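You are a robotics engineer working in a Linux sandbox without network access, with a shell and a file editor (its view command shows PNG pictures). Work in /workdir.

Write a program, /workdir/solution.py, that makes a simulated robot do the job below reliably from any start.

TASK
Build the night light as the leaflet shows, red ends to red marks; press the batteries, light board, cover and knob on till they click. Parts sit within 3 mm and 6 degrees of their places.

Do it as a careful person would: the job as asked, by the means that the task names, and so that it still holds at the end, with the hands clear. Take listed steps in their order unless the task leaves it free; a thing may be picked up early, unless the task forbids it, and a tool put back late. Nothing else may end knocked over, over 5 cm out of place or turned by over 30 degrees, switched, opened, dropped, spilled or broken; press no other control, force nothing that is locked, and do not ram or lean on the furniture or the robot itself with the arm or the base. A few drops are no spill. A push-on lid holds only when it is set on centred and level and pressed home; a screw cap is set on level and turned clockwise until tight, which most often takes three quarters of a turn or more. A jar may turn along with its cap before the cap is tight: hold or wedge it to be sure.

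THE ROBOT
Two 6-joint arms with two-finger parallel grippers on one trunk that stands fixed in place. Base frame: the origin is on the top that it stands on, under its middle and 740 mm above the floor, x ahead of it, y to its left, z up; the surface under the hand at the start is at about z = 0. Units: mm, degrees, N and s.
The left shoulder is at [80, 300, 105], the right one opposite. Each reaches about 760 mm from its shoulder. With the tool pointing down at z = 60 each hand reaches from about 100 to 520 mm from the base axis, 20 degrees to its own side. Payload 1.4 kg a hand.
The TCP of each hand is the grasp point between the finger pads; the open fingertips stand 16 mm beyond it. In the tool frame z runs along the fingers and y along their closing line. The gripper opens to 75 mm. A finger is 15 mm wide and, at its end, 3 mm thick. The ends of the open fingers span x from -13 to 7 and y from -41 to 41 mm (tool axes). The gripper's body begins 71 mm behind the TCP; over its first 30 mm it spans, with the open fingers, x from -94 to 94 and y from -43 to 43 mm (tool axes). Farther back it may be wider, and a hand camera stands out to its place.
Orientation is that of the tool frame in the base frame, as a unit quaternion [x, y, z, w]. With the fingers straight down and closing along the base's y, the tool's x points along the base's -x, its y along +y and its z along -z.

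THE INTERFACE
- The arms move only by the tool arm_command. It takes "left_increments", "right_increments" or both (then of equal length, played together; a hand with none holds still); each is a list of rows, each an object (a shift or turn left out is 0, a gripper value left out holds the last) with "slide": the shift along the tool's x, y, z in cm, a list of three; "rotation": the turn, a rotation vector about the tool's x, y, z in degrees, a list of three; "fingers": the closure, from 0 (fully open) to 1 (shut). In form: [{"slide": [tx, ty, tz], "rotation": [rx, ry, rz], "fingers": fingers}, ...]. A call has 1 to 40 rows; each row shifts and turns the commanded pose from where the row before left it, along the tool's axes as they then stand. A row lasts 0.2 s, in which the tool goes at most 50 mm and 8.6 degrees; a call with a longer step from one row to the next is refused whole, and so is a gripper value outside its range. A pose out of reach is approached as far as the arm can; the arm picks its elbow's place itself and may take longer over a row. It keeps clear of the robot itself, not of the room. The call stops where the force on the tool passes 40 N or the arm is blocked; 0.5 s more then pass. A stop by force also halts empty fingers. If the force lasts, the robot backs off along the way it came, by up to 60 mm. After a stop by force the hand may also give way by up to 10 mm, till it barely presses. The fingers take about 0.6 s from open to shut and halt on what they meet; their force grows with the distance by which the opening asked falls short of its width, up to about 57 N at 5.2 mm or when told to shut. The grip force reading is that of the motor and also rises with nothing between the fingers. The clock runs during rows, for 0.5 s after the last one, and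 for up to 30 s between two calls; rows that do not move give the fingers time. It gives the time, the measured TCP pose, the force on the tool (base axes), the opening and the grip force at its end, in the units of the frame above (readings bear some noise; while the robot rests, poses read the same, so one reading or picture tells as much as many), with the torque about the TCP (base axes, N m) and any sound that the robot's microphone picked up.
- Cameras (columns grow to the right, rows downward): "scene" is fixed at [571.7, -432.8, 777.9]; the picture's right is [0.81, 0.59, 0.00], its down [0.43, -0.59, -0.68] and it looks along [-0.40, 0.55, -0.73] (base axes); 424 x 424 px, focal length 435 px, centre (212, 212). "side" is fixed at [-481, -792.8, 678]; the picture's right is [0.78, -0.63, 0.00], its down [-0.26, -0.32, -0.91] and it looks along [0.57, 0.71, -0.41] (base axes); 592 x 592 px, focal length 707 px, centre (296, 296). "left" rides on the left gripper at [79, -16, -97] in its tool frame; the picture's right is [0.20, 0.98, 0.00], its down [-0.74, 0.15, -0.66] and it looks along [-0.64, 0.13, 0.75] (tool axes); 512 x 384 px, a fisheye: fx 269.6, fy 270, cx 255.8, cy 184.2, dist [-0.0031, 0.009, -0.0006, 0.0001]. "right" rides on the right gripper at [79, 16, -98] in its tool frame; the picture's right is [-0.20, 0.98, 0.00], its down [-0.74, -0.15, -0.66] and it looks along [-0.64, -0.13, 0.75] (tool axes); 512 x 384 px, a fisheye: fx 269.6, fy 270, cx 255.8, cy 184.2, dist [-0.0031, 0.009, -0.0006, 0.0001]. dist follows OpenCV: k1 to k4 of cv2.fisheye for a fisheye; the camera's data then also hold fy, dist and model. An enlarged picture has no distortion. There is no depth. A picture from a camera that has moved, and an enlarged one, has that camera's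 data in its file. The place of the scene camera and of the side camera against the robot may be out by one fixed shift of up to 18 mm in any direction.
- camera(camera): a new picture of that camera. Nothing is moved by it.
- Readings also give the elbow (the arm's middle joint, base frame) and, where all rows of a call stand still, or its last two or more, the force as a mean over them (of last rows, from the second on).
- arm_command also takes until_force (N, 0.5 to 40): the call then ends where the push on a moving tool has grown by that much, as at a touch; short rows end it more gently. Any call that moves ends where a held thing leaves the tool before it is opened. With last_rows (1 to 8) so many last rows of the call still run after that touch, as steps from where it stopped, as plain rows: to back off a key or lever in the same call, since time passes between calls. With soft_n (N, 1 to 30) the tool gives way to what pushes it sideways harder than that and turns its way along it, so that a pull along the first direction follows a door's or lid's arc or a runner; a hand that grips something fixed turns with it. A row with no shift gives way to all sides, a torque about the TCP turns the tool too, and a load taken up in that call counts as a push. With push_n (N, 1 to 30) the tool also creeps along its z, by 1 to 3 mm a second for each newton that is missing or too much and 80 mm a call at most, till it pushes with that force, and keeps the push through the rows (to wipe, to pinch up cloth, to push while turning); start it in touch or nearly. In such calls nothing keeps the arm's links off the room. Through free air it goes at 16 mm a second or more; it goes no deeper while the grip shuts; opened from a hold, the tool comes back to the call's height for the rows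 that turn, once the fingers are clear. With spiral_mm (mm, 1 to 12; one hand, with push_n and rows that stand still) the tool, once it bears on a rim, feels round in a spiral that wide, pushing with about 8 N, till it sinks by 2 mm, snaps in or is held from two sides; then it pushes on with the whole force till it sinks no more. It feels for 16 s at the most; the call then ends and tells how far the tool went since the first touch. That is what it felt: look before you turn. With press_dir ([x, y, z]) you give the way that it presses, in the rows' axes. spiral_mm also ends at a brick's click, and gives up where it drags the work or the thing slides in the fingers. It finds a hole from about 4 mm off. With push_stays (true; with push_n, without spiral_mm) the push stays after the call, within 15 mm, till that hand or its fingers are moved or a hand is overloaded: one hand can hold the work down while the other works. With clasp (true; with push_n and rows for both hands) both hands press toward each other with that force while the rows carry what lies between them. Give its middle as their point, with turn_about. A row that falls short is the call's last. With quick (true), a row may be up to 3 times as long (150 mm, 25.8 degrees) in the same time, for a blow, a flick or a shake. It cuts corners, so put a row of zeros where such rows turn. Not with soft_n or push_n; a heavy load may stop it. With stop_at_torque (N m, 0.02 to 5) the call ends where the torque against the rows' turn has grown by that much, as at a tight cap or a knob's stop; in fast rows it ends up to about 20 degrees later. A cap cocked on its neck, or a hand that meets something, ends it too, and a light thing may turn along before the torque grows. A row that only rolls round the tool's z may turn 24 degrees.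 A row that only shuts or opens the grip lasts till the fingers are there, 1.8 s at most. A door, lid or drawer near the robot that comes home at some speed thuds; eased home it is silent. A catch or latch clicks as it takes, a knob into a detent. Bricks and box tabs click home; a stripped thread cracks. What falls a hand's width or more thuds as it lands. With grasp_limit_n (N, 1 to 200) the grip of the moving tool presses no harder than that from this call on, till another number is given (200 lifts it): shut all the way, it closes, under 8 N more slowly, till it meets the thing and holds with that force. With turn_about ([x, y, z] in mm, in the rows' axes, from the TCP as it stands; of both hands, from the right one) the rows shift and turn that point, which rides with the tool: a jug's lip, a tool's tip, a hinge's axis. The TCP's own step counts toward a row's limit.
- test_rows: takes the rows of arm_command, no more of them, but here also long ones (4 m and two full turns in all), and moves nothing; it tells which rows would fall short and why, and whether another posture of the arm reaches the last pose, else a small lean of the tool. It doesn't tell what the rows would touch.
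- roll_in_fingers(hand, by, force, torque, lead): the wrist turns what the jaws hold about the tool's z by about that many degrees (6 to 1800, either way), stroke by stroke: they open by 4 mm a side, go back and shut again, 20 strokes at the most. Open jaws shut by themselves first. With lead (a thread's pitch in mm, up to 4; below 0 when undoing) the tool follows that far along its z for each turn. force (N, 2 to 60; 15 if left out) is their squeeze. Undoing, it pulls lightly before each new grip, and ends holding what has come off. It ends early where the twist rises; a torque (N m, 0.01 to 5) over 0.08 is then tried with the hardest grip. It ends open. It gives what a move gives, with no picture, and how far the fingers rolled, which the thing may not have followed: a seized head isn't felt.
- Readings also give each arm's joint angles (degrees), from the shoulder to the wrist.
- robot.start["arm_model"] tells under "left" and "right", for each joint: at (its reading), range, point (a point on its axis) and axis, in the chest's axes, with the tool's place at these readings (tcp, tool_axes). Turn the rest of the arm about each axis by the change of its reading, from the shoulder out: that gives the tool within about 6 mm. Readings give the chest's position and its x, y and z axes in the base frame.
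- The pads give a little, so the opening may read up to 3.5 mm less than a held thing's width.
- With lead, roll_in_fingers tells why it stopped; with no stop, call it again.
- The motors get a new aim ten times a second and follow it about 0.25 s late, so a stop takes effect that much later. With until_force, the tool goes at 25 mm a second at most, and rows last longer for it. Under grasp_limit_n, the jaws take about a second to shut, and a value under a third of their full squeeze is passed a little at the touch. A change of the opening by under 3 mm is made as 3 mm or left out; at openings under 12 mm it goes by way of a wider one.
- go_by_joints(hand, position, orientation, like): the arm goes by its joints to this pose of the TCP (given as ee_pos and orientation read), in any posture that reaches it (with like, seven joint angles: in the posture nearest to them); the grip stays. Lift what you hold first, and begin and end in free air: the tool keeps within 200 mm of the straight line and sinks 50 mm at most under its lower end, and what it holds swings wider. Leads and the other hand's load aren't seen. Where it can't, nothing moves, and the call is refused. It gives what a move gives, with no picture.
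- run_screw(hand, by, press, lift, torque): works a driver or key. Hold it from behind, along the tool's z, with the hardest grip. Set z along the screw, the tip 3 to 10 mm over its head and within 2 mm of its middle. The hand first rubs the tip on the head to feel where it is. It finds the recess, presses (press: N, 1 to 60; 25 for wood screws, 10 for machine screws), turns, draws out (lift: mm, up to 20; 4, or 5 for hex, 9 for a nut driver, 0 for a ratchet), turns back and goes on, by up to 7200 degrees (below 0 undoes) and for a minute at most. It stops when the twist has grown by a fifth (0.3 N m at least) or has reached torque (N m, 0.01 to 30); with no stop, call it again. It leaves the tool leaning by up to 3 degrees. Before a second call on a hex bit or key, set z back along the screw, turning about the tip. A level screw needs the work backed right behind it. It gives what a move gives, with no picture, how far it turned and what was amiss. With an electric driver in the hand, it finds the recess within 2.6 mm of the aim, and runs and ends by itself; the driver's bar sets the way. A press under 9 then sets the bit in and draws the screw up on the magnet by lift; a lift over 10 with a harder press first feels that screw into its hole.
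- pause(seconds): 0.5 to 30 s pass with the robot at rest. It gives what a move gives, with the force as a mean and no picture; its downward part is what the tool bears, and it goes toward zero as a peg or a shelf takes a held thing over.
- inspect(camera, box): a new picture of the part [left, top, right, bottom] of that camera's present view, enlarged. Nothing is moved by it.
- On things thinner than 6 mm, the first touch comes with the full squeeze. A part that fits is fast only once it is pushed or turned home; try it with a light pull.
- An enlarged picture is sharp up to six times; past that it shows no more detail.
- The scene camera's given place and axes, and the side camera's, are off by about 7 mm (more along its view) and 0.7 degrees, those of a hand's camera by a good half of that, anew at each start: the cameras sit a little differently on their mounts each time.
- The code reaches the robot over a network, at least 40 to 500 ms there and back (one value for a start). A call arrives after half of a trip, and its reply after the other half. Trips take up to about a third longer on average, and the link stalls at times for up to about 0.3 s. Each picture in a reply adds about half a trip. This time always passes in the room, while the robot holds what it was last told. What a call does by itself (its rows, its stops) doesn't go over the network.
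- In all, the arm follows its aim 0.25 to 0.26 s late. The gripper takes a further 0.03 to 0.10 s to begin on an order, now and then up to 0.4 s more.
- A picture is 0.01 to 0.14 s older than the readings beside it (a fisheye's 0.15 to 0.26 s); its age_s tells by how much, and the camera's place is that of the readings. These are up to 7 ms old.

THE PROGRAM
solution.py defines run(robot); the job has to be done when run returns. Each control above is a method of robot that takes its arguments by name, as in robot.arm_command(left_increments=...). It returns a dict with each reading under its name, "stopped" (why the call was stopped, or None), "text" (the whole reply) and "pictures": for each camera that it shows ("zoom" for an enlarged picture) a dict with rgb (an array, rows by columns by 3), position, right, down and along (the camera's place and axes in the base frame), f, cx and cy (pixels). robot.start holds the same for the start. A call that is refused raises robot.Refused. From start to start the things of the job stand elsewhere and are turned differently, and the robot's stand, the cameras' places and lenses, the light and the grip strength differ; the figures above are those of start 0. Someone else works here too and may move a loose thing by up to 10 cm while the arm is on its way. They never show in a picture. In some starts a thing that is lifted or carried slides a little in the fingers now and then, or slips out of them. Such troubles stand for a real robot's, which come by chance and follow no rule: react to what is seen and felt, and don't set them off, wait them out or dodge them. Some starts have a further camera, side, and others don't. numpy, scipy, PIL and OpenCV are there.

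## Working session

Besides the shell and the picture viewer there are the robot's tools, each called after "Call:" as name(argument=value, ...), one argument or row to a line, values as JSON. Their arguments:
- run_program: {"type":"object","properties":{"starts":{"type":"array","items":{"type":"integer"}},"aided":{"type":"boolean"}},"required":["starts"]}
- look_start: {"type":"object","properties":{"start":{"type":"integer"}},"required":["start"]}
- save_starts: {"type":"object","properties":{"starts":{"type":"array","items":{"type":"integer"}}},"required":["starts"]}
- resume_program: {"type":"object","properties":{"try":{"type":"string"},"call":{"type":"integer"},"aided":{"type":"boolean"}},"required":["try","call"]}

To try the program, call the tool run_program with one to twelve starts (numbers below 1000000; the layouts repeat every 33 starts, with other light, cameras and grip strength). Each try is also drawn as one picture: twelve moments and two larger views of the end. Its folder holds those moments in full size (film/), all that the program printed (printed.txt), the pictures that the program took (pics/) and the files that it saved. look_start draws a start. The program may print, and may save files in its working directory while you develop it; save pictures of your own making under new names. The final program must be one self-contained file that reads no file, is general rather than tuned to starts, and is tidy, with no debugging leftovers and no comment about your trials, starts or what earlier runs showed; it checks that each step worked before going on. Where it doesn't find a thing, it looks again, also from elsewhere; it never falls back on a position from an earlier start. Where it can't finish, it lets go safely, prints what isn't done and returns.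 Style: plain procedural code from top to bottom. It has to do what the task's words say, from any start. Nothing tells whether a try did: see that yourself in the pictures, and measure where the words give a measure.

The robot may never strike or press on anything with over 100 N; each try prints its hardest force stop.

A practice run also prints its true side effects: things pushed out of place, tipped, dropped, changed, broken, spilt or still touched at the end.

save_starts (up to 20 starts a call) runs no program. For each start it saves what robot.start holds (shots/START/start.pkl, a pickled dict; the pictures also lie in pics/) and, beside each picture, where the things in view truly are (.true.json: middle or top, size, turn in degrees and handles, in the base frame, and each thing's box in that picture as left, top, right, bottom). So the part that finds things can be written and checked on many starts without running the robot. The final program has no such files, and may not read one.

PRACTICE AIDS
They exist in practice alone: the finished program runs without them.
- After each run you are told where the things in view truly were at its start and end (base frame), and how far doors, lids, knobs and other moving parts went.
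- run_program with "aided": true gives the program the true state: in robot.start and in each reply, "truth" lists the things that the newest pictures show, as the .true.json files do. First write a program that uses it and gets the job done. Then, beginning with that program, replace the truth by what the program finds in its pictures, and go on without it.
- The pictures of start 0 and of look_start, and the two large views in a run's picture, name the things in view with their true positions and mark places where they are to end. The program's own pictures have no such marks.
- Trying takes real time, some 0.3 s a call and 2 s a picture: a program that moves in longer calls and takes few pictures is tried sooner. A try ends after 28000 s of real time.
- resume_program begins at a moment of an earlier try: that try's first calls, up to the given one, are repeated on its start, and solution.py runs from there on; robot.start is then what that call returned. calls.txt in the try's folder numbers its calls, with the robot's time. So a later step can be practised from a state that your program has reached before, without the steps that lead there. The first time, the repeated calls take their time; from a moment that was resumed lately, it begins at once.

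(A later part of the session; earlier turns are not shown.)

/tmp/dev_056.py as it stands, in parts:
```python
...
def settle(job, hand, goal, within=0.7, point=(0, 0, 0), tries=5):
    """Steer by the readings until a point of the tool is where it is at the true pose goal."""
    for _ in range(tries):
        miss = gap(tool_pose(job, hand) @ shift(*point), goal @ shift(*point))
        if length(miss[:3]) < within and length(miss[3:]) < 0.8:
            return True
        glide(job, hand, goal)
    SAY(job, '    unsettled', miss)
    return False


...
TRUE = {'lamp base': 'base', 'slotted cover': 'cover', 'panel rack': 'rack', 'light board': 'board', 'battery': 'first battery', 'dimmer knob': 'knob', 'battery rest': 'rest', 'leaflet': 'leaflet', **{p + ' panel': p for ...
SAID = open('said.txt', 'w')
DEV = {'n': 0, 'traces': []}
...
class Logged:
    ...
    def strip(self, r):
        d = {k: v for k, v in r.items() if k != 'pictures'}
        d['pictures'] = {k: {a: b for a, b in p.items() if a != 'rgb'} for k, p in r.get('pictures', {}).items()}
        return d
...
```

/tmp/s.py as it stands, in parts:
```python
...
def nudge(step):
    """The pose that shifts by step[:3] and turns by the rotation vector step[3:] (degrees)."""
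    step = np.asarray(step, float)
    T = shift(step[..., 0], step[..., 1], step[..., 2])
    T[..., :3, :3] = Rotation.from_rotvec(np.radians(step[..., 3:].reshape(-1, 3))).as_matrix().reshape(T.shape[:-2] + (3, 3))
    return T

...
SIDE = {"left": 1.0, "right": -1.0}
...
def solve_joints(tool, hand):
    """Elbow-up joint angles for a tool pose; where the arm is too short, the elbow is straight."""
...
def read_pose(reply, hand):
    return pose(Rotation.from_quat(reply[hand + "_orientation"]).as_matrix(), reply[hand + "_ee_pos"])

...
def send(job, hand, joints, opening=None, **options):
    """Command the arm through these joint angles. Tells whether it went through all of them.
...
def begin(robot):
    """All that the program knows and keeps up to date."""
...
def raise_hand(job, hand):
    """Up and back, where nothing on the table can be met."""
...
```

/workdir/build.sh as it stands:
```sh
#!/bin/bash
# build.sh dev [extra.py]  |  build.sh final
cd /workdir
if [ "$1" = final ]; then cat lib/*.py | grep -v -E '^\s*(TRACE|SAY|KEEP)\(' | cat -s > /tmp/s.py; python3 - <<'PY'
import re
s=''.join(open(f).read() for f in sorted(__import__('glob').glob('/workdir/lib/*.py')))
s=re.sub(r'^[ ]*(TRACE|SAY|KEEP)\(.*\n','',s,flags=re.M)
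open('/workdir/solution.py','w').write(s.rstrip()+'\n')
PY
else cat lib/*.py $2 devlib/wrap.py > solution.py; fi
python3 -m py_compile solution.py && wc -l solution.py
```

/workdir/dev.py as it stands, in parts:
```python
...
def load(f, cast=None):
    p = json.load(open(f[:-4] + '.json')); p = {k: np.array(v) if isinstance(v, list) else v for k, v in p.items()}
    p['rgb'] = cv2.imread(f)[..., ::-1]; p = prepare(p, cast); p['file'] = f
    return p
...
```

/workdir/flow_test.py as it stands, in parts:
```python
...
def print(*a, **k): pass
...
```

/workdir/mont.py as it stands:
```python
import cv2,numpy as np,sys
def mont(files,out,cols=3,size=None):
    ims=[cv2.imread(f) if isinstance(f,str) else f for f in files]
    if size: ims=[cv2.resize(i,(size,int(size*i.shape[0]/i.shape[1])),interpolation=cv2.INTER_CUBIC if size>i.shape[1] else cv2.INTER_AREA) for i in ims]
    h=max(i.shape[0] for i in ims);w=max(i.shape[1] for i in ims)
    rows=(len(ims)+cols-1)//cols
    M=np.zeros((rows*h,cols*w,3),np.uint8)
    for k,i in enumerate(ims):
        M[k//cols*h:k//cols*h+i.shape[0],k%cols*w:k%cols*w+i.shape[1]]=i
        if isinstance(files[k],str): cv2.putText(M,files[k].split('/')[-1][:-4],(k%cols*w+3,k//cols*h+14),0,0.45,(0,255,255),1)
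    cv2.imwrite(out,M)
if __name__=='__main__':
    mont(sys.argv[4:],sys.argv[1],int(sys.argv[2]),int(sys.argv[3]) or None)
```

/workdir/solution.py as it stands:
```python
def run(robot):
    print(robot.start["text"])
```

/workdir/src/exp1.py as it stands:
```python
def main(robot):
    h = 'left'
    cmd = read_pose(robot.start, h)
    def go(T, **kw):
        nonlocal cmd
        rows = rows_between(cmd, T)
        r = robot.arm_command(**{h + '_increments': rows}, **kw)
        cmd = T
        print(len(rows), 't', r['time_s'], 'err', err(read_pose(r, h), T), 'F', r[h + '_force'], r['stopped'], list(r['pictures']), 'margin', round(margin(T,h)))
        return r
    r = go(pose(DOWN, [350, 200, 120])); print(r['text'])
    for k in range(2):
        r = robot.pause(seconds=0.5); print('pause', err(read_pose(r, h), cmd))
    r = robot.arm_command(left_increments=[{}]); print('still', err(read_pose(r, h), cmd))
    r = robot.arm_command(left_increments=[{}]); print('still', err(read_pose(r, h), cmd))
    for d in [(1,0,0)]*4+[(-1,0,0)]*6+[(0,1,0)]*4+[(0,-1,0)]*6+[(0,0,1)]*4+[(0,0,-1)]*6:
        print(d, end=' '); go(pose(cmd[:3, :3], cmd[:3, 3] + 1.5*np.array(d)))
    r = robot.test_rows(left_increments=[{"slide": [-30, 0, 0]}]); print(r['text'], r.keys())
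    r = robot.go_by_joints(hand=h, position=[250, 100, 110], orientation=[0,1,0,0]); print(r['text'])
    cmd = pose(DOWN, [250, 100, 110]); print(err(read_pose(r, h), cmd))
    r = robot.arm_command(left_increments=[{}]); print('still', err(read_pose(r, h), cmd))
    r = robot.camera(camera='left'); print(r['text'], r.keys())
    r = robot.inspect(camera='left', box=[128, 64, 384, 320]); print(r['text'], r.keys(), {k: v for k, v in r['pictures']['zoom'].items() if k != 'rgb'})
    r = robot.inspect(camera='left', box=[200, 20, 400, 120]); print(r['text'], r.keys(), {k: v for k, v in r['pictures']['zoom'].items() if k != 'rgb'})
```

Call:
resume_program(
  try="055_start177",
  call=331,
)

```text
start 177: the program ran to its end; ended at 687 s after 0 calls; force stops 0; side effects: none; picture: runs/060_start177/film.png
truly, at the start (base frame, mm): lamp base middle [230.0, -228.0, 27.0], turned -89.0 degrees; wave panel middle [180.0, -385.0, 31.0], turned -111.0 degrees; hill panel middle [223.0, -401.0, 43.0], turned -111.0 degrees; mountain panel middle [266.0, -418.0, 56.0], turned -111.0 degrees; sun panel middle [308.0, -434.0, 70.0], turned -111.0 degrees; battery middle [436.0, 64.0, 7.0], turned 3.0 degrees; battery middle [67.0, 82.0, 7.0], turned 39.0 degrees; light board middle [346.0, -260.0, 8.0], turned 55.0 degrees; slotted cover middle [182.0, -45.0, 22.0], turned -114.0 degrees; dimmer knob middle [301.0, -63.0, 9.0], turned -13.0 degrees; battery rest middle [260.0, 130.0, 7.0], turned 0.0 degrees; panel rack middle [245.0, -410.0, 10.0], turned -111.0 degrees
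truly, at the end (base frame, mm): lamp base middle [231.0, -229.0, 27.0], turned -89.0 degrees; wave panel middle [234.0, -229.0, 65.0], turned 91.0 degrees; hill panel middle [244.0, -228.0, 77.0], turned 91.0 degrees; mountain panel middle [255.0, -228.0, 90.0], turned 91.0 degrees; sun panel middle [269.0, -228.0, 104.0], turned 91.0 degrees; battery middle [202.0, -189.0, 27.0], turned -90.0 degrees; light board middle [250.0, -228.0, 24.0], turned -89.0 degrees; slotted cover middle [231.0, -229.0, 32.0], turned -89.0 degrees; dimmer knob middle [203.0, -229.0, 51.0], turned -100.0 degrees; panel rack middle [245.0, -410.0, 10.0], turned -111.0 degrees; leaflet middle [573.0, -257.0, 133.0], turned -77.0 degrees; battery rest middle [260.0, 130.0, 7.0], turned 0.0 degrees
2.09 times; it has an f, cx and cy of its own
```

Call:
resume_program(
  try="055_start177",
  call=333,
)

```text
start 177: the program ran to its end; ended at 691 s after 0 calls; force stops 0; side effects: none; picture: runs/061_start177/film.png
truly, at the start (base frame, mm): lamp base middle [230.0, -228.0, 27.0], turned -89.0 degrees; wave panel middle [180.0, -385.0, 31.0], turned -111.0 degrees; hill panel middle [223.0, -401.0, 43.0], turned -111.0 degrees; mountain panel middle [266.0, -418.0, 56.0], turned -111.0 degrees; sun panel middle [308.0, -434.0, 70.0], turned -111.0 degrees; battery middle [436.0, 64.0, 7.0], turned 3.0 degrees; battery middle [67.0, 82.0, 7.0], turned 39.0 degrees; light board middle [346.0, -260.0, 8.0], turned 55.0 degrees; slotted cover middle [182.0, -45.0, 22.0], turned -114.0 degrees; dimmer knob middle [301.0, -63.0, 9.0], turned -13.0 degrees; battery rest middle [260.0, 130.0, 7.0], turned 0.0 degrees; panel rack middle [245.0, -410.0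, 10.0], turned -111.0 degrees
truly, at the end (base frame, mm): lamp base middle [231.0, -229.0, 27.0], turned -89.0 degrees; wave panel middle [234.0, -229.0, 65.0], turned 91.0 degrees; hill panel middle [244.0, -228.0, 77.0], turned 91.0 degrees; mountain panel middle [255.0, -228.0, 90.0], turned 91.0 degrees; sun panel middle [269.0, -228.0, 104.0], turned 91.0 degrees; slotted cover middle [231.0, -229.0, 32.0], turned -89.0 degrees; dimmer knob middle [203.0, -229.0, 51.0], turned -100.0 degrees; panel rack middle [245.0, -410.0, 10.0], turned -111.0 degrees; leaflet middle [573.0, -257.0, 133.0], turned -77.0 degrees; battery rest middle [260.0, 130.0, 7.0], turned 0.0 degrees
time_s: 690.8
left_ee_pos: [258.1, -208.6, 165.7]
left_orientation: [0.671, 0.662, -0.242, 0.229]
left_force: [0.9, -0.2, -1.2]
left_mean force: [-0.05, 0.33, -0.66]
left_torque: [0.04, -0.03, 0.01]
left_opening: 29.6
left_gripper_force: 0.0
left_joint angles: [65.3, 43.8, 0.0, 39.7, 60.7, 73.7, -20.1]
left_elbow: [145.0, 115.9, 296.0]
right_ee_pos: [231.5, -323.0, 319.4]
right_orientation: [0.063, 0.917, -0.025, 0.394]
right_force: [-0.6, 0.5, -0.5]
right_mean force: [0.13, 0.26, -0.1]
right_torque: [0.0, 0.0, 0.03]
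right_opening: 13.1
right_gripper_force: 0.0
right_joint angles: [-8.0, -34.8, 0.0, 88.0, 80.4, 89.7, 0.0]
right_elbow: [-70.0, -282.0, 321.9]
left joints allow a turn about the tool's z of: [100.0, -140.0]
chest position: [-0.1, -0.0, 105.0]
chest axes: [[1.0, 0.0, 0.0], [0.0, 1.0, 0.0], [0.0, 0.0, 1.0]]
```

Call:
resume_program(
  try="055_start177",
  call=332,
)

```text
start 177: the program ran to its end; ended at 689 s after 0 calls; force stops 0; side effects: none; picture: runs/062_start177/film.png
truly, at the start (base frame, mm): lamp base middle [230.0, -228.0, 27.0], turned -89.0 degrees; wave panel middle [180.0, -385.0, 31.0], turned -111.0 degrees; hill panel middle [223.0, -401.0, 43.0], turned -111.0 degrees; mountain panel middle [266.0, -418.0, 56.0], turned -111.0 degrees; sun panel middle [308.0, -434.0, 70.0], turned -111.0 degrees; battery middle [436.0, 64.0, 7.0], turned 3.0 degrees; battery middle [67.0, 82.0, 7.0], turned 39.0 degrees; light board middle [346.0, -260.0, 8.0], turned 55.0 degrees; slotted cover middle [182.0, -45.0, 22.0], turned -114.0 degrees; dimmer knob middle [301.0, -63.0, 9.0], turned -13.0 degrees; battery rest middle [260.0, 130.0, 7.0], turned 0.0 degrees; panel rack middle [245.0, -410.0, 10.0], turned -111.0 degrees
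truly, at the end (base frame, mm): lamp base middle [231.0, -229.0, 27.0], turned -89.0 degrees; wave panel middle [234.0, -229.0, 65.0], turned 91.0 degrees; hill panel middle [244.0, -228.0, 77.0], turned 91.0 degrees; mountain panel middle [255.0, -228.0, 90.0], turned 91.0 degrees; sun panel middle [269.0, -228.0, 104.0], turned 91.0 degrees; slotted cover middle [231.0, -229.0, 32.0], turned -89.0 degrees; dimmer knob middle [203.0, -229.0, 51.0], turned -100.0 degrees; panel rack middle [245.0, -410.0, 10.0], turned -111.0 degrees; leaflet middle [573.0, -257.0, 133.0], turned -77.0 degrees; battery rest middle [260.0, 130.0, 7.0], turned 0.0 degrees
time_s: 689.3
left_ee_pos: [257.4, -208.5, 162.9]
left_orientation: [0.673, 0.664, -0.238, 0.223]
left_force: [1.9, -1.9, 0.0]
left_mean force: [1.96, -3.39, 1.53]
left_torque: [0.05, -0.01, 0.01]
left_opening: 29.6
left_gripper_force: 0.0
left_joint angles: [65.5, 45.0, 0.0, 37.9, 62.2, 73.9, -20.1]
left_elbow: [146.0, 111.9, 292.0]
right_ee_pos: [231.5, -323.0, 319.3]
right_orientation: [0.063, 0.917, -0.025, 0.394]
right_force: [-0.6, 0.5, -0.5]
right_mean force: [0.13, 0.19, -0.12]
right_torque: [0.0, 0.0, 0.03]
right_opening: 13.1
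right_gripper_force: 0.0
right_joint angles: [-8.0, -34.8, 0.0, 88.0, 80.4, 89.7, 0.0]
right_elbow: [-70.0, -282.0, 321.9]
left joints allow a turn about the tool's z of: [100.0, -140.0]
chest position: [-0.1, -0.0, 105.0]
chest axes: [[1.0, 0.0, 0.0], [0.0, 1.0, 0.0], [0.0, 0.0, 1.0]]
```

Call:
resume_program(
  try="055_start177",
  call=330,
)

```text
start 177: the program ran to its end; ended at 687 s after 0 calls; force stops 0; side effects: none; picture: runs/063_start177/film.png
truly, at the start (base frame, mm): lamp base middle [230.0, -228.0, 27.0], turned -89.0 degrees; wave panel middle [180.0, -385.0, 31.0], turned -111.0 degrees; hill panel middle [223.0, -401.0, 43.0], turned -111.0 degrees; mountain panel middle [266.0, -418.0, 56.0], turned -111.0 degrees; sun panel middle [308.0, -434.0, 70.0], turned -111.0 degrees; battery middle [436.0, 64.0, 7.0], turned 3.0 degrees; battery middle [67.0, 82.0, 7.0], turned 39.0 degrees; light board middle [346.0, -260.0, 8.0], turned 55.0 degrees; slotted cover middle [182.0, -45.0, 22.0], turned -114.0 degrees; dimmer knob middle [301.0, -63.0, 9.0], turned -13.0 degrees; battery rest middle [260.0, 130.0, 7.0], turned 0.0 degrees; panel rack middle [245.0, -410.0, 10.0], turned -111.0 degrees
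truly, at the end (base frame, mm): lamp base middle [231.0, -229.0, 27.0], turned -89.0 degrees; wave panel middle [234.0, -229.0, 65.0], turned 91.0 degrees; hill panel middle [244.0, -228.0, 77.0], turned 91.0 degrees; mountain panel middle [255.0, -228.0, 90.0], turned 91.0 degrees; sun panel middle [269.0, -228.0, 104.0], turned 91.0 degrees; battery middle [202.0, -189.0, 27.0], turned -90.0 degrees; light board middle [250.0, -228.0, 24.0], turned -89.0 degrees; slotted cover middle [231.0, -229.0, 32.0], turned -89.0 degrees; dimmer knob middle [203.0, -229.0, 51.0], turned -100.0 degrees; panel rack middle [245.0, -410.0, 10.0], turned -111.0 degrees; leaflet middle [573.0, -257.0, 133.0], turned -77.0 degrees; battery rest middle [260.0, 130.0, 7.0], turned 0.0 degrees
time_s: 686.7
left_ee_pos: [259.1, -211.0, 189.5]
left_orientation: [0.67, 0.658, -0.247, 0.24]
left_force: [0.2, 1.8, -1.9]
left_mean force: [-2.24, 5.34, -2.93]
left_torque: [-0.01, -0.04, -0.01]
left_opening: 29.6
left_gripper_force: 0.0
left_joint angles: [65.3, 47.4, 0.0, 28.0, 67.3, 73.5, -20.2]
left_elbow: [150.0, 104.9, 284.0]
right_ee_pos: [231.5, -323.0, 319.3]
right_orientation: [0.063, 0.917, -0.025, 0.394]
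right_force: [-0.6, 0.5, -0.5]
right_mean force: [0.14, 0.28, -0.16]
right_torque: [0.0, 0.0, 0.03]
right_opening: 13.1
right_gripper_force: 0.0
right_joint angles: [-8.0, -34.8, 0.0, 88.0, 80.4, 89.7, 0.0]
right_elbow: [-70.0, -282.0, 321.9]
left joints allow a turn about the tool's z of: [100.0, -140.0]
chest position: [-0.1, -0.0, 105.0]
chest axes: [[1.0, 0.0, 0.0], [0.0, 1.0, 0.0], [0.0, 0.0, 1.0]]
```

```bash
cd /workdir && sed -n 60,155p lib/10_geometry.py; ls runs/055_start177; sed -n 330,340p runs/055_start177/calls.txt
```

```text
    return T


def gap(A, B):
    """The step, in A's axes, that nudges A to B."""
    D = inv(A) @ B
    spin = Rotation.from_matrix(D[..., :3, :3].reshape(-1, 3, 3)).as_rotvec().reshape(D.shape[:-2] + (3,))
    return np.concatenate([D[..., :3, 3], np.degrees(spin)], -1)


def length(v):
    return np.linalg.norm(v, axis=-1)


def spread(mm, degrees):
    """Covariance of a pose."""
    return np.diag(np.r_[np.broadcast_to(mm, 3), np.broadcast_to(degrees, 3)] ** 2.0)


def ramp(x, low, high):
    return np.clip((x - low) / (high - low), 0.0, 1.0)


# ---------------------------------------------------------------- the arms

SIDE = {"left": 1.0, "right": -1.0}
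OTHER = {"left": "right", "right": "left"}
FOOT = {hand: shift(60, 300 * side, 105) for hand, side in SIDE.items()}
SHOULDER, UPPER, FORE, WRIST = 20.0, 264.0, 252.25, 74.0
BEND = 13.75  # degrees between the forearm's axis and the line from the elbow to the wrist
WRIST_TO_TCP = shift(44.0, 0, 166.3)
JOINT_RANGE = np.array([(-148, 148), (-88, 118), (24, 175), (-88, 88), (-80, 80), (-118, 118)]).T
JOINT_TRAVEL = np.array([6.5, 6.5, 6.0, 4.5, 3.0, 2.0])  # about how far the hand goes for a degree of each joint
PARKED = {hand: np.array([8 * side, -35, 88, 80, 0, 0]) for hand, side in SIDE.items()}
DOWN = turn(Y, 180)
PAD = shift(z=10)  # where the pads hold a thing, in the tool's frame
TIPS = (0, 0, 16)


def frames(q, hand):
    """Frames of the upper arm, forearm, wrist link, roll housing and tool at the joint angles q."""
    q = np.moveaxis(np.asarray(q, float), -1, 0)
    upper = FOOT[hand] @ turn(Z, q[0]) @ shift(SHOULDER) @ turn(Y, q[1])
    fore = upper @ shift(z=UPPER) @ turn(Y, q[2] - BEND)
    wrist = fore @ shift(z=FORE) @ turn(Y, q[3] + BEND)
    housing = wrist @ shift(z=WRIST) @ turn(X, q[4])
    return upper, fore, wrist, housing, housing @ turn(Z, q[5]) @ WRIST_TO_TCP


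def solve_joints(tool, hand):
    """Elbow-up joint angles for a tool pose; where the arm is too short, the elbow is straight."""
    W = inv(FOOT[hand]) @ tool @ inv(WRIST_TO_TCP)
    swing = np.degrees(np.arctan2(W[..., 1, 3], W[..., 0, 3]))
    M = turn(Z, -swing) @ W
    pitch = np.arctan2(-M[..., 0, 2], -M[..., 2, 2]) + np.pi
    r, z = M[..., 0, 3] - SHOULDER - WRIST * np.sin(pitch), M[..., 2, 3] - WRIST * np.cos(pitch)
    fold = np.arccos(np.clip((r * r + z * z - UPPER ** 2 - FORE ** 2) / (2 * UPPER * FORE), -1, 1))
    lift = np.arctan2(r, z) - np.arctan2(FORE * np.sin(fold), UPPER + FORE * np.cos(fold))
    tilt, roll = -np.arcsin(np.clip(M[..., 1, 2], -1, 1)), np.arctan2(M[..., 1, 0], M[..., 1, 1])
    lift, fold, pitch, tilt, roll = np.degrees([lift, fold, pitch, tilt, roll])
    return np.stack([swing, lift, fold + BEND, pitch - lift - fold - BEND, tilt, roll], -1)


def joint_room(q):
    """Degrees by which the joints stay inside their working ranges."""
    return np.minimum(q - JOINT_RANGE[0], JOINT_RANGE[1] - q).min(-1)


# An arm's errors: joint offsets, the pose of its foot, the sag of four joints, and what is left over at the tool.
ARM_SPREAD = np.r_[2, 2, 2, 3.5, 3, 3, 12, 8, 8, 1, 1.5, 0.3, 0.4, 0.4, 1.5, 1.5, 0.7, 0.7, 0.7, 0.22, 0.22, 0.22]
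OFFSETS, STAND, SAG, LEFT_OVER = slice(0, 6), slice(6, 12), slice(12, 16), slice(16, 22)


def joint_errors(errors, q, hand):
    """By how much the joints truly stand off their readings q."""
    *links, tool = frames(q, hand)
    weight = tool[..., :3, :] @ [-35, 0, -90, 1]
    levers = [np.cross(link[..., :3, axis], weight - link[..., :3, 3])[..., 2] for link, axis in zip(links, (Y, Y, Y, X))]
    sag = -errors[..., SAG] * np.stack(levers, -1) / 300
    return errors[..., OFFSETS] + np.concatenate([0 * sag[..., :1], sag, 0 * sag[..., :1]], -1)


def true_frames(errors, q, hand):
    """Where the links and the tool truly are when the joints read q."""
    stand = FOOT[hand] @ nudge(errors[..., STAND]) @ inv(FOOT[hand])
    *links, tool = (stand @ link for link in frames(q + joint_errors(errors, q, hand), hand))
    return links + [tool @ nudge(errors[..., LEFT_OVER])]


def true_joints(errors, tool, hand):
    """What the joints must read for the tool to be truly at this pose."""
    stand = FOOT[hand] @ nudge(errors[STAND]) @ inv(FOOT[hand])
    q = solve_joints(inv(stand) @ tool @ inv(nudge(errors[LEFT_OVER])), hand)
    return q - joint_errors(errors, q - errors[OFFSETS], hand)


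calls.txt
film
film.png
pics
printed.txt
solution.py
330 686.7 s arm_command
331 686.9 s inspect
332 689.3 s arm_command
333 690.8 s arm_command
334 692.1 s arm_command
335 693.5 s arm_command
336 695.0 s arm_command
337 697.3 s arm_command
338 705.0 s arm_command
339 708.1 s arm_command
340 708.4 s camera
```

```bash
cd /workdir && cp /tmp/dev_056.py solution.py && cat > t.py <<'EOF'
import pickle, glob, re, numpy as np, sys
from lib import *
np.set_printoptions(precision=1, suppress=True, linewidth=220)
n=0
for f in sorted(glob.glob('runs/05[0-36]_*/said.txt')+glob.glob('runs/049_*/said.txt')):
    L=None
    for line in open(f):
        if 'unsettled' in line:
            L=L or pickle.load(open(f.replace('said.txt','log.pkl'),'rb'))
            k=int(line[1:].split()[0]); name,kw,r,_=L['log'][k]
            hand='left' if 'left_increments' in kw else 'right'
            print(f.split('/')[1], line.strip()[:70], hand, np.array(r[hand+'_joint angles']))
EOF
python3 t.py | head -80
```

```text
049_start108 [48 88s]     unsettled [-1.3  1.4  2.3 -0.1  0.   0. ] right [ 68.7  53.2   0.   53.4  68.8 110.8 -32. ]
049_start108 [63 113s]     unsettled [ 0.  -0.2 -0.9  0.   0.1 -0.1] right [ 23.   -0.5   0.  125.3  68.7  73.1 116.5]
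049_start108 [115 208s]     unsettled [ 0.3 -0.5 -1.1  0.1 -0.   0.1] right [ 22.4 -23.8   0.  138.6  56.   71.4 -62. ]
049_start108 [218 394s]     unsettled [-2.1 -1.9  3.7  0.5 -0.2  0.2] left [  82.2   46.9    0.    52.1   73.3  104.7 -106.6]
049_start108 [318 565s]     unsettled [-0.1  0.5 -0.4 -0.  -0.1  0. ] right [  9.8 -11.9   0.  109.6  76.3  69.2 104.4]
049_start109 [78 133s]     unsettled [-0.9  0.1 -0.4 -0.  -0.1 -0.1] left [ 31.5 -19.6   0.  136.8  43.5  96.6  19.5]
049_start109 [158 292s]     unsettled [-0.3 -0.8 -0.9  0.1  0.1  0.1] left [-41.1  43.1   0.   63.4  48.9 109.   35.6]
049_start109 [171 317s]     unsettled [-0.4  0.3 -0.6 -0.1 -0.1  0. ] left [ 17.7 -22.6   0.  135.5  37.7  92.2   6.6]
049_start109 [199 371s]     unsettled [-0.3 -0.6  0.4  0.  -0.1 -0. ] left [ 36.7  -4.3   0.  119.4  64.   90.2 -94.6]
049_start109 [224 420s]     unsettled [ 0.   0.7 -0.4 -0.  -0.  -0.1] left [19.2 11.7  0.  97.2 78.4 89.6  7.8]
049_start109 [250 470s]     unsettled [ 0.2  0.2  0.5 -0.1  0.   0.1] left [17.2  7.5  0.  93.5 73.3 90.5  6.1]
049_start109 [296 558s]     unsettled [-0.   1.1  0.1 -0.1 -0.1 -0.3] left [13.1 -8.9  0.  99.1 74.4 90.2  2. ]
049_start110 [91 215s]     unsettled [-0.1 -0.8 -0.8  0.1 -0.2 -0.1] left [47.7 18.6  0.  99.  63.7 88.5 67.7]
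049_start110 [248 572s]     unsettled [-0.2 -0.2  0.7  0.  -0.  -0. ] right [53.9 18.2  0.  79.6 75.3 92.1 36.5]
049_start111 [52 96s]     unsettled [-0.3 -0.4  1.5  0.1  0.3  0.1] right [80.7 45.1  0.  69.5 75.5 78.8 43.2]
049_start111 [77 146s]     unsettled [ 0.3 -1.1 -1.2  0.4  0.1  0.2] right [ 45.3  55.4   0.   46.5  62.5 101.7  42.6]
049_start111 [125 246s]     unsettled [-0.4 -0.5 -1.1  0.1 -0.   0.1] right [ 61.5  13.3   0.  106.6  58.8  87.9  -3.1]
049_start111 [138 270s]     unsettled [ 0.2  0.5  0.5 -0.1  0.2 -0.1] right [ 32.2 -11.    0.  123.8  66.8  89.5 -56.6]
049_start112 [146 368s]     unsettled [ 0.7  0.1  1.3 -0.   0.1  0.1] left [ 10.9   4.8   0.  122.8  44.2  96.8  45.3]
049_start112 [230 556s]     unsettled [-0.3 -0.6 -0.2 -0.1  0.1  0.2] left [ 68.6  48.4   0.   50.7  66.3 108.   58.4]
049_start112 [350 816s]     unsettled [ 0.1 -0.8 -0.3  0.2 -0.1  0. ] right [  66.7  -22.4    0.   126.1   71.7  112.2 -103.3]
049_start113 [141 274s]     unsettled [-0.2 -0.7  0.3  0.1 -0.2  0.1] right [ 22.9  -7.    0.  129.6  54.9  88.1  97.9]
049_start113 [167 325s]     unsettled [ 0.6  0.2 -0.5 -0.   0.1 -0. ] right [ 42.9  -2.6   0.  117.4  63.   88.1 -61.7]
049_start113 [201 388s]     unsettled [-0.7  0.   1.7 -0.1 -0.1  0. ] left [ 62.4  42.2   0.   60.8  66.3  70.6 109.6]
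049_start114 [62 105s]     unsettled [-0.2  0.8  0.1  0.1  0.  -0.1] left [ 21.2  44.    0.   58.8  71.   84.9 -39.3]
049_start114 [78 135s]     unsettled [ 1.2  2.5 -0.5 -0.2  0.7 -0.1] left [-5.8 62.3  0.  45.5 26.  80.7 16.7]
049_start114 [112 196s]     unsettled [-1.1  1.3 -1.9 -0.2 -0.1  0.1] left [ 10.9  22.    0.   93.9  51.3  77.  -48.1]
049_start114 [138 248s]     unsettled [ 1.1 -2.2  2.3  0.4  0.1 -0. ] left [  0.   56.3   0.   46.5  70.   57.7 -73.7]
049_start114 [154 281s]     unsettled [-0.9  0.2  0.7 -0.2 -0.3  0.2] left [ 14.8  13.6   0.  111.5  30.7  66.7 -40.1]
049_start114 [180 340s]     unsettled [ 0.2  0.7 -0.8 -0.2  0.2 -0.1] left [ 23.   28.7   0.   77.8  67.   85.6 -36.7]
049_start114 [230 441s]     unsettled [-1.2  0.5 -1.4 -0.3 -0.1  0.1] left [ 19.8  26.5   0.   74.9  68.1  82.2 -39.4]
049_start114 [245 468s]     unsettled [ 0.2  0.  -1.4  0.  -0.  -0.1] left [ 58.2  15.6   0.   96.2  63.3  83.6 -52.6]
049_start114 [260 494s]     unsettled [-0.3  1.1 -0.9 -0.2 -0.1  0. ] left [ 17.3  18.4   0.   81.7  69.7  81.2 -41.8]
049_start114 [298 562s]     unsettled [ 0.1  1.5 -0.2  0.1 -0.  -0. ] left [ 49.1  29.1   0.   66.   72.7  69.9 -59.2]
049_start115 [82 136s]     unsettled [-0.1  0.3  2.2 -0.1 -0.1  0.2] left [-14.7  10.1   0.  121.8  58.8  80.5  -8.5]
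049_start115 [122 205s]     unsettled [ 1.   0.4  0.8 -0.2  0.2 -0.1] left [51.5 19.5  0.  97.  61.  89.8 36.5]
049_start115 [140 245s]     unsettled [-0.8  2.7  4.6 -1.1 -0.4  0. ] right [  57.5   53.3    0.    48.4   73.6   91.1 -100.2]
049_start115 [154 269s]     unsettled [ 0.2  0.1 -0.8 -0.2 -0.1  0. ] right [64.4 33.2  0.  78.  63.  91.1 82. ]
049_start115 [213 381s]     unsettled [-0.9 -0.2 -0.1  0.2 -0.2 -0.1] left [55.7 13.9  0.  99.6 66.  90.5 41.2]
049_start115 [299 544s]     unsettled [ 1.7 -1.3  2.1  0.3  0.1 -0.2] left [ 49.   47.4   0.   50.8  42.8  45.9 -41.7]
049_start116 [174 382s]     unsettled [-0.3 -0.8 -1.6  0.2  0.   0.2] right [ 30.    9.5   0.  109.8  61.8  79.6 -70.5]
049_start116 [189 413s]     unsettled [ 0.2 -1.3  0.9  0.1 -0.3  0.1] left [ 7.9 40.2  0.  75.2 64.7 87.6 42.7]
049_start116 [227 483s]     unsettled [ 0.1 -0.1  0.9 -0.  -0.2  0. ] right [  8.1   7.    0.  112.8  63.5  96.   86.9]
049_start116 [252 523s]     unsettled [-0.6  0.3 -0.6 -0.1 -0.1  0.1] right [ 12.3  18.    0.  102.6  63.7  89.9  92. ]
049_start116 [278 568s]     unsettled [ 0.1 -0.5 -0.7  0.2  0.1  0. ] right [ 26.7  18.6   0.   94.   71.7  89.9 -74.1]
049_start116 [308 622s]     unsettled [-0.8 -0.7 -1.   0.  -0.1 -0.1] left [ 60.   49.2   0.   46.7  53.2  78.8 -12.8]
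049_start116 [408 809s]     unsettled [-0.6 -0.1  0.5  0.1 -0.  -0.1] right [11.2 16.6  0.  79.3 86.1 76.1 90.5]
049_start117 [58 96s]     unsettled [-1.1 -0.6 -2.   0.1 -0.  -0. ] left [20.2 50.1  0.  48.  73.5 87.1 -3.7]
049_start117 [72 121s]     unsettled [ 0.   0.1 -1.4  0.1 -0.1 -0. ] left [ -0.3  56.5   0.   46.1  59.8 102.2  31.2]
049_start117 [85 139s]     unsettled [-0.8  0.3 -0.3 -0.2 -0.1 -0.1] left [ 19.8  14.9   0.  105.5  37.2  86.8  -4.1]
049_start117 [101 164s]     unsettled [ 0.5 -1.1  0.5  0.1  0.1  0. ] left [  3.8  53.    0.   51.1  63.3  67.4 -55.1]
049_start117 [134 223s]     unsettled [0.7 0.  0.7 0.  0.2 0.1] left [26.1 44.8  0.  60.3 72.1 88.4  2.4]
049_start117 [149 250s]     unsettled [-1.2 -0.4 -1.2  0.  -0.1  0.1] left [-7.9 21.8  0.  95.1 59.7 96.1 51.2]
049_start117 [162 271s]     unsettled [ 0.3  0.2  1.2 -0.   0.1 -0.3] left [26.1 38.7  0.  62.6 71.  88.3  2.8]
049_start117 [221 372s]     unsettled [ 0.2 -0.5  0.9  0.1  0.1  0. ] left [24.3 32.4  0.  66.2 67.8 88.8  0.4]
049_start117 [236 397s]     unsettled [-0.4  1.2 -0.2 -0.2  0.  -0.1] left [ 53.1  33.8   0.   70.6  75.1  78.2 -75.4]
049_start117 [274 459s]     unsettled [ 1.3  0.1  0.7 -0.1  0.2 -0.1] left [28.1 11.4  0.  89.9 45.1 91.8  3.1]
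049_start118 [65 121s]     unsettled [ 1.5 -1.9 -0.6  0.4  0.2  0.1] left [-14.6  55.9   0.   45.6  68.8  85.9 -22.6]
049_start118 [93 173s]     unsettled [ 0.5  1.2  0.4 -0.4  0.   0.1] left [-25.4  19.1   0.  107.1  51.9  90.3  46.5]
049_start118 [130 237s]     unsettled [-0.5  0.  -0.7 -0.1 -0.   0.1] left [  73.1   18.2    0.   103.    52.7   97.8 -109.2]
049_start118 [155 282s]     unsettled [-0.5  0.4  0.4 -0.   0.1 -0. ] left [59.1 26.8  0.  79.6 68.8 92.7 57.6]
049_start118 [210 387s]     unsettled [ 0.2 -0.3  0.7  0.1  0.1  0.1] right [51.4 15.6  0.  89.3 73.6 93.4 52.7]
049_start118 [237 430s]     unsettled [-0.   0.5  0.7 -0.   0.1  0.1] right [48.3 14.9  0.  83.9 76.1 97.4 49.2]
049_start118 [264 474s]     unsettled [ 0.3 -0.1 -0.7  0.   0.1  0. ] right [  76.9   -3.4    0.   106.    75.4  104.9 -102.1]
049_start119 [72 130s]     unsettled [ 0.  -0.3  2.1 -0.2  0.  -0.1] right [73.4 41.6  0.  73.1 52.5 73.9 50.1]
049_start119 [120 222s]     unsettled [-1.8 -1.1 -0.4  0.3 -0.1  0.1] left [75.3 51.4  0.  44.6 56.1 95.5 15.8]
049_start119 [149 274s]     unsettled [ 2.1  1.6  3.3 -0.1  0.6 -0.2] left [70.  53.7  0.  40.9 71.9 90.5 11.7]
049_start119 [201 388s]     unsettled [-0.3  0.6 -0.7 -0.3 -0.1 -0.1] right [ 11.8 -16.5   0.  132.5  70.   78.5  72.4]
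050_start120 [95 192s]     unsettled [ 0.8 -0.2 -1.  -0.1 -0.1  0.2] left [74.  43.5  0.  58.9 71.9 94.6 59. ]
050_start120 [112 229s]     unsettled [-0.3  0.6  1.1 -0.2  0.1  0.1] right [ 43.3  42.7   0.   67.7  65.6  89.  -49. ]
050_start120 [125 251s]     unsettled [ 0.   0.3  0.7 -0.  -0.  -0.1] right [ 62.3  -5.7   0.  127.   54.2  89.4  74.3]
050_start120 [152 305s]     unsettled [-0.2  0.6  1.  -0.1 -0.1  0. ] left [73.3 30.8  0.  74.7 72.  88.9 58.2]
050_start120 [232 461s]     unsettled [ 0.3 -0.8  0.2  0.2 -0.   0. ] right [ 50.2  -4.6   0.  108.5  74.7  84.2  62.2]
050_start120 [259 512s]     unsettled [ 0.8 -0.4 -0.1 -0.1  0.2 -0. ] right [ 51.2  -2.1   0.  101.5  79.   85.3  63.2]
050_start121 [211 349s]     unsettled [ 1.9  0.1 -1.   0.1  0.4  0.1] left [ 39.9  20.8   0.  103.2  38.5  90.1  11.2]
050_start121 [242 408s]     unsettled [ 0.   0.2  1.3 -0.2  0.1 -0.1] left [15.8 41.9  0.  69.7 64.8 87.5 36.7]
050_start121 [302 537s]     unsettled [-0.2 -0.6  0.4 -0.   0.1  0.2] right [ 13.8   6.5   0.  108.1  65.3  91.2  27.6]
050_start121 [336 619s]     unsettled [ 0.8  0.5  0.1 -0.1  0.  -0.1] left [48.4 59.6  0.  35.  77.1 57.6 97.6]
050_start121 [379 709s]     unsettled [-0.6  0.1 -1.2 -0.3 -0.  -0.3] right [-53.7  -9.6   0.  124.2  65.6  92.   37.5]
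050_start121 [393 737s]     unsettled [-0.1  0.6  0.3 -0.   0.  -0. ] right [13.   8.4  0.  92.7 73.8 93.3 26.8]Traceback (most recent call last):
  File "/workdir/t.py", line 12, in <module>
    print(f.split('/')[1], line.strip()[:70], hand, np.array(r[hand+'_joint angles']))
    ~~~~~^^^^^^^^^^^^^^^^^^^^^^^^^^^^^^^^^^^^^^^^^^^^^^^^^^^^^^^^^^^^^^^^^^^^^^^^^^^^^
BrokenPipeError: [Errno 32] Broken pipe
```

```bash
cd /workdir && cat > t.py <<'EOF'
import pickle, glob, re, numpy as np, sys
from lib import *
np.set_printoptions(precision=2, suppress=True, linewidth=220)
def show(f,k0,k1):
    L=pickle.load(open(f,'rb'))['log']
    prev=None
    for k,(name,kw,r,_) in enumerate(L):
        if name=='arm_command':
            hand='left' if 'left_increments' in kw else 'right'
            if k0<=k<=k1:
                T0=read_pose(prev,hand); T=T0
                for row in kw[hand+'_increments']: T=T@nudge(np.r_[np.array(row['slide'])*10,row['rotation']])
                q0=solve_joints(T0,hand); q1=solve_joints(read_pose(r,hand),hand)
                print(k,len(kw[hand+'_increments']),'q',q1[1:4],'cmd',(solve_joints(T,hand)-q0)[:4],'got',(q1-q0)[:4],'cart',gap(T0,T)[:3],gap(T0,read_pose(r,hand))[:3],'F',np.array(r.get(hand+'_mean force',[0])))
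        if 'left_ee_pos' in r: prev=r
for f,k in (('049_start108',218),('049_start115',140),('049_start119',149),('050_start121',336),('049_start114',138)):
    print(f); show('runs/%s/log.pkl'%f,k-6,k)
EOF
python3 t.py
```

```text
049_start108
212 5 q [47.04 51.92 73.74] cmd [-0.29 -1.79  6.12 -4.58] got [-0.32 -1.32  5.79 -4.2 ] cart [-5.11 -1.23 10.97] [-5.86 -2.07 13.31] F [ 0.89 -3.46  0.49]
214 3 q [46.51 53.05 72.73] cmd [ 0.04  0.11 -0.16 -0.11] got [-0.11 -0.53  1.12 -1.  ] cart [0.05 0.99 0.36] [-0.91  0.79  0.3 ] F [ 0.28 -3.68  0.76]
215 3 q [46.8  51.77 73.5 ] cmd [ 0.08  0.56 -0.95  0.81] got [ 0.14  0.28 -1.28  0.77] cart [ 0.46 -0.65  0.68] [ 2.33  0.89 -2.92] F [-0.33  5.19 -1.71]
216 3 q [46.69 52.6  73.4 ] cmd [-0.14  0.02  0.45 -0.16] got [-0.17 -0.11  0.83 -0.11] cart [-1.88 -0.47  1.83] [-2.75 -1.93  2.41] F [ 0.06  0.22 -0.34]
217 3 q [46.92 51.19 73.73] cmd [ 0.15  0.16 -0.7   0.07] got [ 0.09  0.23 -1.41  0.33] cart [ 2.24  1.59 -1.49] [ 3.15  3.22 -4.24] F [-0.37  3.83 -0.81]
218 3 q [46.88 52.07 73.34] cmd [-0.07 -0.14  0.82 -0.42] got [-0.06 -0.03  0.88 -0.38] cart [-1.7  -1.02  2.37] [-1.71 -1.56  3.36] F [-0.05 -2.23  0.7 ]
049_start115
134 40 q [51.52 36.34 82.51] cmd [ 22.47  45.46 -78.27  67.56] got [ 22.4   45.42 -77.48  64.91] cart [51.1  -6.2  68.19] [54.47 -2.79 75.77] F [0]
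135 9 q [55.54 37.69 82.17] cmd [ 1.02  4.25  0.31 -1.73] got [ 0.94  4.03  1.35 -0.34] cart [-4.16 -0.64 36.46] [-5.06  8.82 38.89] F [0]
137 7 q [54.05 47.58 74.65] cmd [ 0.37 -2.28 11.08 -9.07] got [ 0.31 -1.49  9.88 -7.52] cart [-4.08  2.74 29.55] [-4.33  5.34 31.06] F [2.34 3.45 0.45]
138 3 q [52.17 50.74 71.87] cmd [-0.14 -0.8   1.2  -1.42] got [ 0.04 -1.88  3.16 -2.79] cart [ 1.66 -1.74 -1.49] [ 1.14 -0.68 -2.23] F [ 0.61  0.91 -0.33]
139 3 q [52.37 49.36 72.26] cmd [-0.03  0.94 -1.76  1.17] got [ 0.    0.2  -1.38  0.4 ] cart [-1.   -1.72  0.5 ] [ 0.23 -4.43 -4.43] F [-2.9  -4.62 -0.78]
140 3 q [53.36 48.34 73.67] cmd [-0.    0.72 -0.43  0.8 ] got [-0.02  0.99 -1.02  1.41] cart [-0.32  3.04  4.18] [-0.73  3.24  3.97] F [-0.74 -1.32 -0.08]
049_start119
143 7 q [54.01 41.21 72.29] cmd [-0.06 -4.15 12.44 -9.38] got [-0.02 -3.91 12.21 -8.95] cart [ 2.34 -0.73 19.54] [ 3.57  0.18 20.3 ] F [ 0.7  -2.62  0.5 ]
145 3 q [53.71 41.44 71.88] cmd [ 0.   -0.17  0.04 -0.36] got [ 0.06 -0.3   0.23 -0.42] cart [-1.8  -0.06 -0.91] [-1.53  0.24 -1.21] F [-0.18 -0.27 -0.64]
146 3 q [53.51 42.07 71.52] cmd [-0.04  0.31 -0.32  0.24] got [-0.04 -0.2   0.63 -0.36] cart [ 0.42 -0.36  1.12] [0.83 0.05 1.04] F [ 1.19 -2.94  0.36]
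147 3 q [53.48 41.96 71.49] cmd [ 0.03  0.26 -0.76  0.51] got [ 0.   -0.03 -0.11 -0.03] cart [-0.61 -0.03 -1.14] [-0.69 -0.12 -0.66] F [-0.94  2.08 -1.34]
148 3 q [53.59 40.83 71.94] cmd [-0.    0.25 -0.63  0.33] got [-0.04  0.12 -1.13  0.44] cart [-0.82 -0.18 -0.61] [-2.83 -0.77 -3.53] F [-1.7   4.5  -1.52]
149 3 q [53.65 40.91 71.89] cmd [ 0.03  0.14  0.57 -0.19] got [ 0.09  0.06  0.07 -0.05] cart [2.12 0.56 3.3 ] [0.18 0.61 0.76] F [-0.04  0.2   0.02]
050_start121
330 6 q [60.12 34.92 77.6 ] cmd [-1.38  2.49 -3.04  2.19] got [-1.24  3.19 -3.15  2.61] cart [-7.97  2.49 16.71] [-11.26   3.76  20.23] F [ 1.89 -1.59  0.21]
332 3 q [59.49 35.37 77.09] cmd [-0.1  -0.48 -0.23 -0.46] got [-0.09 -0.63  0.45 -0.5 ] cart [ 4.66 -1.7  -4.22] [ 2.68 -0.28 -2.54] F [ 0.28  0.21 -0.76]
333 3 q [59.72 34.96 77.05] cmd [ 0.06  0.5  -0.57  0.45] got [ 0.04  0.22 -0.41 -0.04] cart [-1.54 -0.15  1.3 ] [-0.29 -1.22 -0.09] F [ 2.06 -1.81  0.87]
334 3 q [59.65 35.05 77.02] cmd [-0.03 -0.14 -0.08  0.17] got [-0.02 -0.07  0.08 -0.03] cart [ 1.07  0.25 -1.16] [ 0.23  0.13 -0.1 ] F [ 2.06 -1.79 -0.05]
335 3 q [59.65 35.05 77.02] cmd [ 0.01  0.04 -0.19  0.19] got [0. 0. 0. 0.] cart [ 0.13  0.1  -0.43] [0. 0. 0.] F [ 1.04 -1.15  0.2 ]
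336 3 q [59.59 34.97 77.14] cmd [ 0.   -0.01 -0.18  0.19] got [-0.03 -0.05 -0.08  0.12] cart [ 0.46  0.09 -0.73] [ 0.61  0.16 -0.57] F [-0.06 -0.02 -0.43]
049_start114
133 3 q [56.32 38.63 76.21] cmd [-0.13 -1.21  0.71 -0.9 ] got [-0.07 -1.96  1.49 -1.94] cart [-5.41  1.99 -5.27] [-7.07  4.18 -8.06] F [1.22 0.39 0.03]
135 8 q [54.67 48.47 68.42] cmd [-0.01 -0.71  8.46 -7.1 ] got [-0.02 -1.66  9.84 -7.78] cart [16.82 -1.8  26.38] [16.89 -2.98 24.56] F [ 0.16  0.37 -0.34]
136 3 q [55.6  46.4  69.53] cmd [ 0.01  0.99 -1.38  0.91] got [ 0.03  0.93 -2.07  1.11] cart [1.15 0.52 1.86] [-1.07  2.39 -1.12] F [-3.72 -0.11 -0.46]
137 3 q [55.82 46.41 69.47] cmd [-0.02  0.03  0.72 -0.38] got [-0.02  0.22  0.01 -0.06] cart [ 2.07 -1.25  2.95] [ 0.9  -0.13  1.68] F [2.28 0.15 0.41]
138 3 q [56.2  46.75 69.81] cmd [ 0.01 -0.21  0.57  0.04] got [-0.04  0.38  0.34  0.34] cart [ 1.07 -2.    0.43] [ 2.78 -3.21  4.08] F [2.11 0.27 0.25]
```

```bash
cd /workdir && cat > devlib/exp15.py <<'EOF'


def run(robot):
    job = begin(robot)
    np.set_printoptions(precision=2, suppress=True, linewidth=200)
    for hand in SIDE:
        raise_hand(job, hand)
    hand = 'left'; arm = job['arms'][hand]
    def row(tag):
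        print(tag, 'aim-q', (arm['aim'] - arm['q'])[:5], 'q', arm['q'][1:4], 'F', arm['force'])
    for elbow in (32, 45, 70):
        q = np.array([20, 40 - (elbow - 32) / 2, elbow, 60 - (elbow - 32) / 2, -16, -20.])
        n = 30
        send(job, hand, list(np.linspace(arm['aim'], q, n)[1:]) + [q] * 2); row('arrive %d' % elbow)
        for k in range(2): send(job, hand, [q] * 3); row('  still')
        for d in (10, -1.5, 1.5, -0.8, 0.8):
            q2 = q + d * np.array([0, -0.5, 1, -0.5, 0, 0])
            send(job, hand, list(np.linspace(q, q2, 5 if d > 5 else 2)[1:]) + [q2] * 2); row('step %.1f' % d)
            q = q2
            for k in range(2): send(job, hand, [q] * 3); row('  still')
EOF
./build.sh dev devlib/exp15.py
```

```text
2423 solution.py
```

Call:
run_program(
  starts=[177],
  aided=true,
)

```text
start 177: the program ran to its end; ended at 21 s after 7 calls; force stops 0; side effects: none; picture: runs/064_start177/film.png
truly, at the start (base frame, mm): lamp base middle [230.0, -228.0, 27.0], turned -89.0 degrees; wave panel middle [180.0, -385.0, 31.0], turned -111.0 degrees; hill panel middle [223.0, -401.0, 43.0], turned -111.0 degrees; mountain panel middle [266.0, -418.0, 56.0], turned -111.0 degrees; sun panel middle [308.0, -434.0, 70.0], turned -111.0 degrees; battery middle [436.0, 64.0, 7.0], turned 3.0 degrees; battery middle [67.0, 82.0, 7.0], turned 39.0 degrees; light board middle [346.0, -260.0, 8.0], turned 55.0 degrees; slotted cover middle [182.0, -45.0, 22.0], turned -114.0 degrees; dimmer knob middle [301.0, -63.0, 9.0], turned -13.0 degrees; battery rest middle [260.0, 130.0, 7.0], turned 0.0 degrees; panel rack middle [245.0, -410.0, 10.0], turned -111.0 degrees
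truly, at the end (base frame, mm): lamp base middle [230.0, -228.0, 27.0], turned -89.0 degrees; wave panel middle [180.0, -385.0, 31.0], turned -111.0 degrees; hill panel middle [223.0, -401.0, 43.0], turned -111.0 degrees; mountain panel middle [266.0, -418.0, 56.0], turned -111.0 degrees; sun panel middle [308.0, -434.0, 70.0], turned -111.0 degrees; battery middle [436.0, 64.0, 7.0], turned 3.0 degrees; battery middle [67.0, 82.0, 7.0], turned 39.0 degrees; light board middle [346.0, -260.0, 8.0], turned 55.0 degrees; slotted cover middle [182.0, -45.0, 22.0], turned -114.0 degrees; dimmer knob middle [301.0, -63.0, 9.0], turned -13.0 degrees; panel rack middle [245.0, -410.0, 10.0], turned -111.0 degrees
arrive 32 aim-q [ 6.95  6.66  2.88 -7.02 -1.44] q [33.34 29.12 67.02] F [-13.03 -27.6   10.23]
  still aim-q [0. 0. 0. 0. 0.] q [33.07 28.17 69.8 ] F [-12.24 -27.08  10.37]
Traceback (most recent call last):
  File "solution.py", line 2418, in run
    real_run(r)
    ~~~~~~~~^^^
  File "solution.py", line 2356, in run
    for k in range(2): send(job, hand, [q] * 3); row('  still')
                       ~~~~^^^^^^^^^^^^^^^^^^^^
  File "solution.py", line 1034, in send
    reply = job["robot"].arm_command(**{hand + "_increments": rows[k:k + 40]}, **options)
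  File "solution.py", line 2384, in call
    r = f(**kw)
Refused: row 1 steps farther than a row can; nothing moved
calls 6 cpu 0
```

```bash
cd /workdir && sed -i 's/q = np.array(\[20, 40 - /q = np.array([-35, 32 - /' devlib/exp15.py && ./build.sh dev devlib/exp15.py
```

```text
2423 solution.py
```

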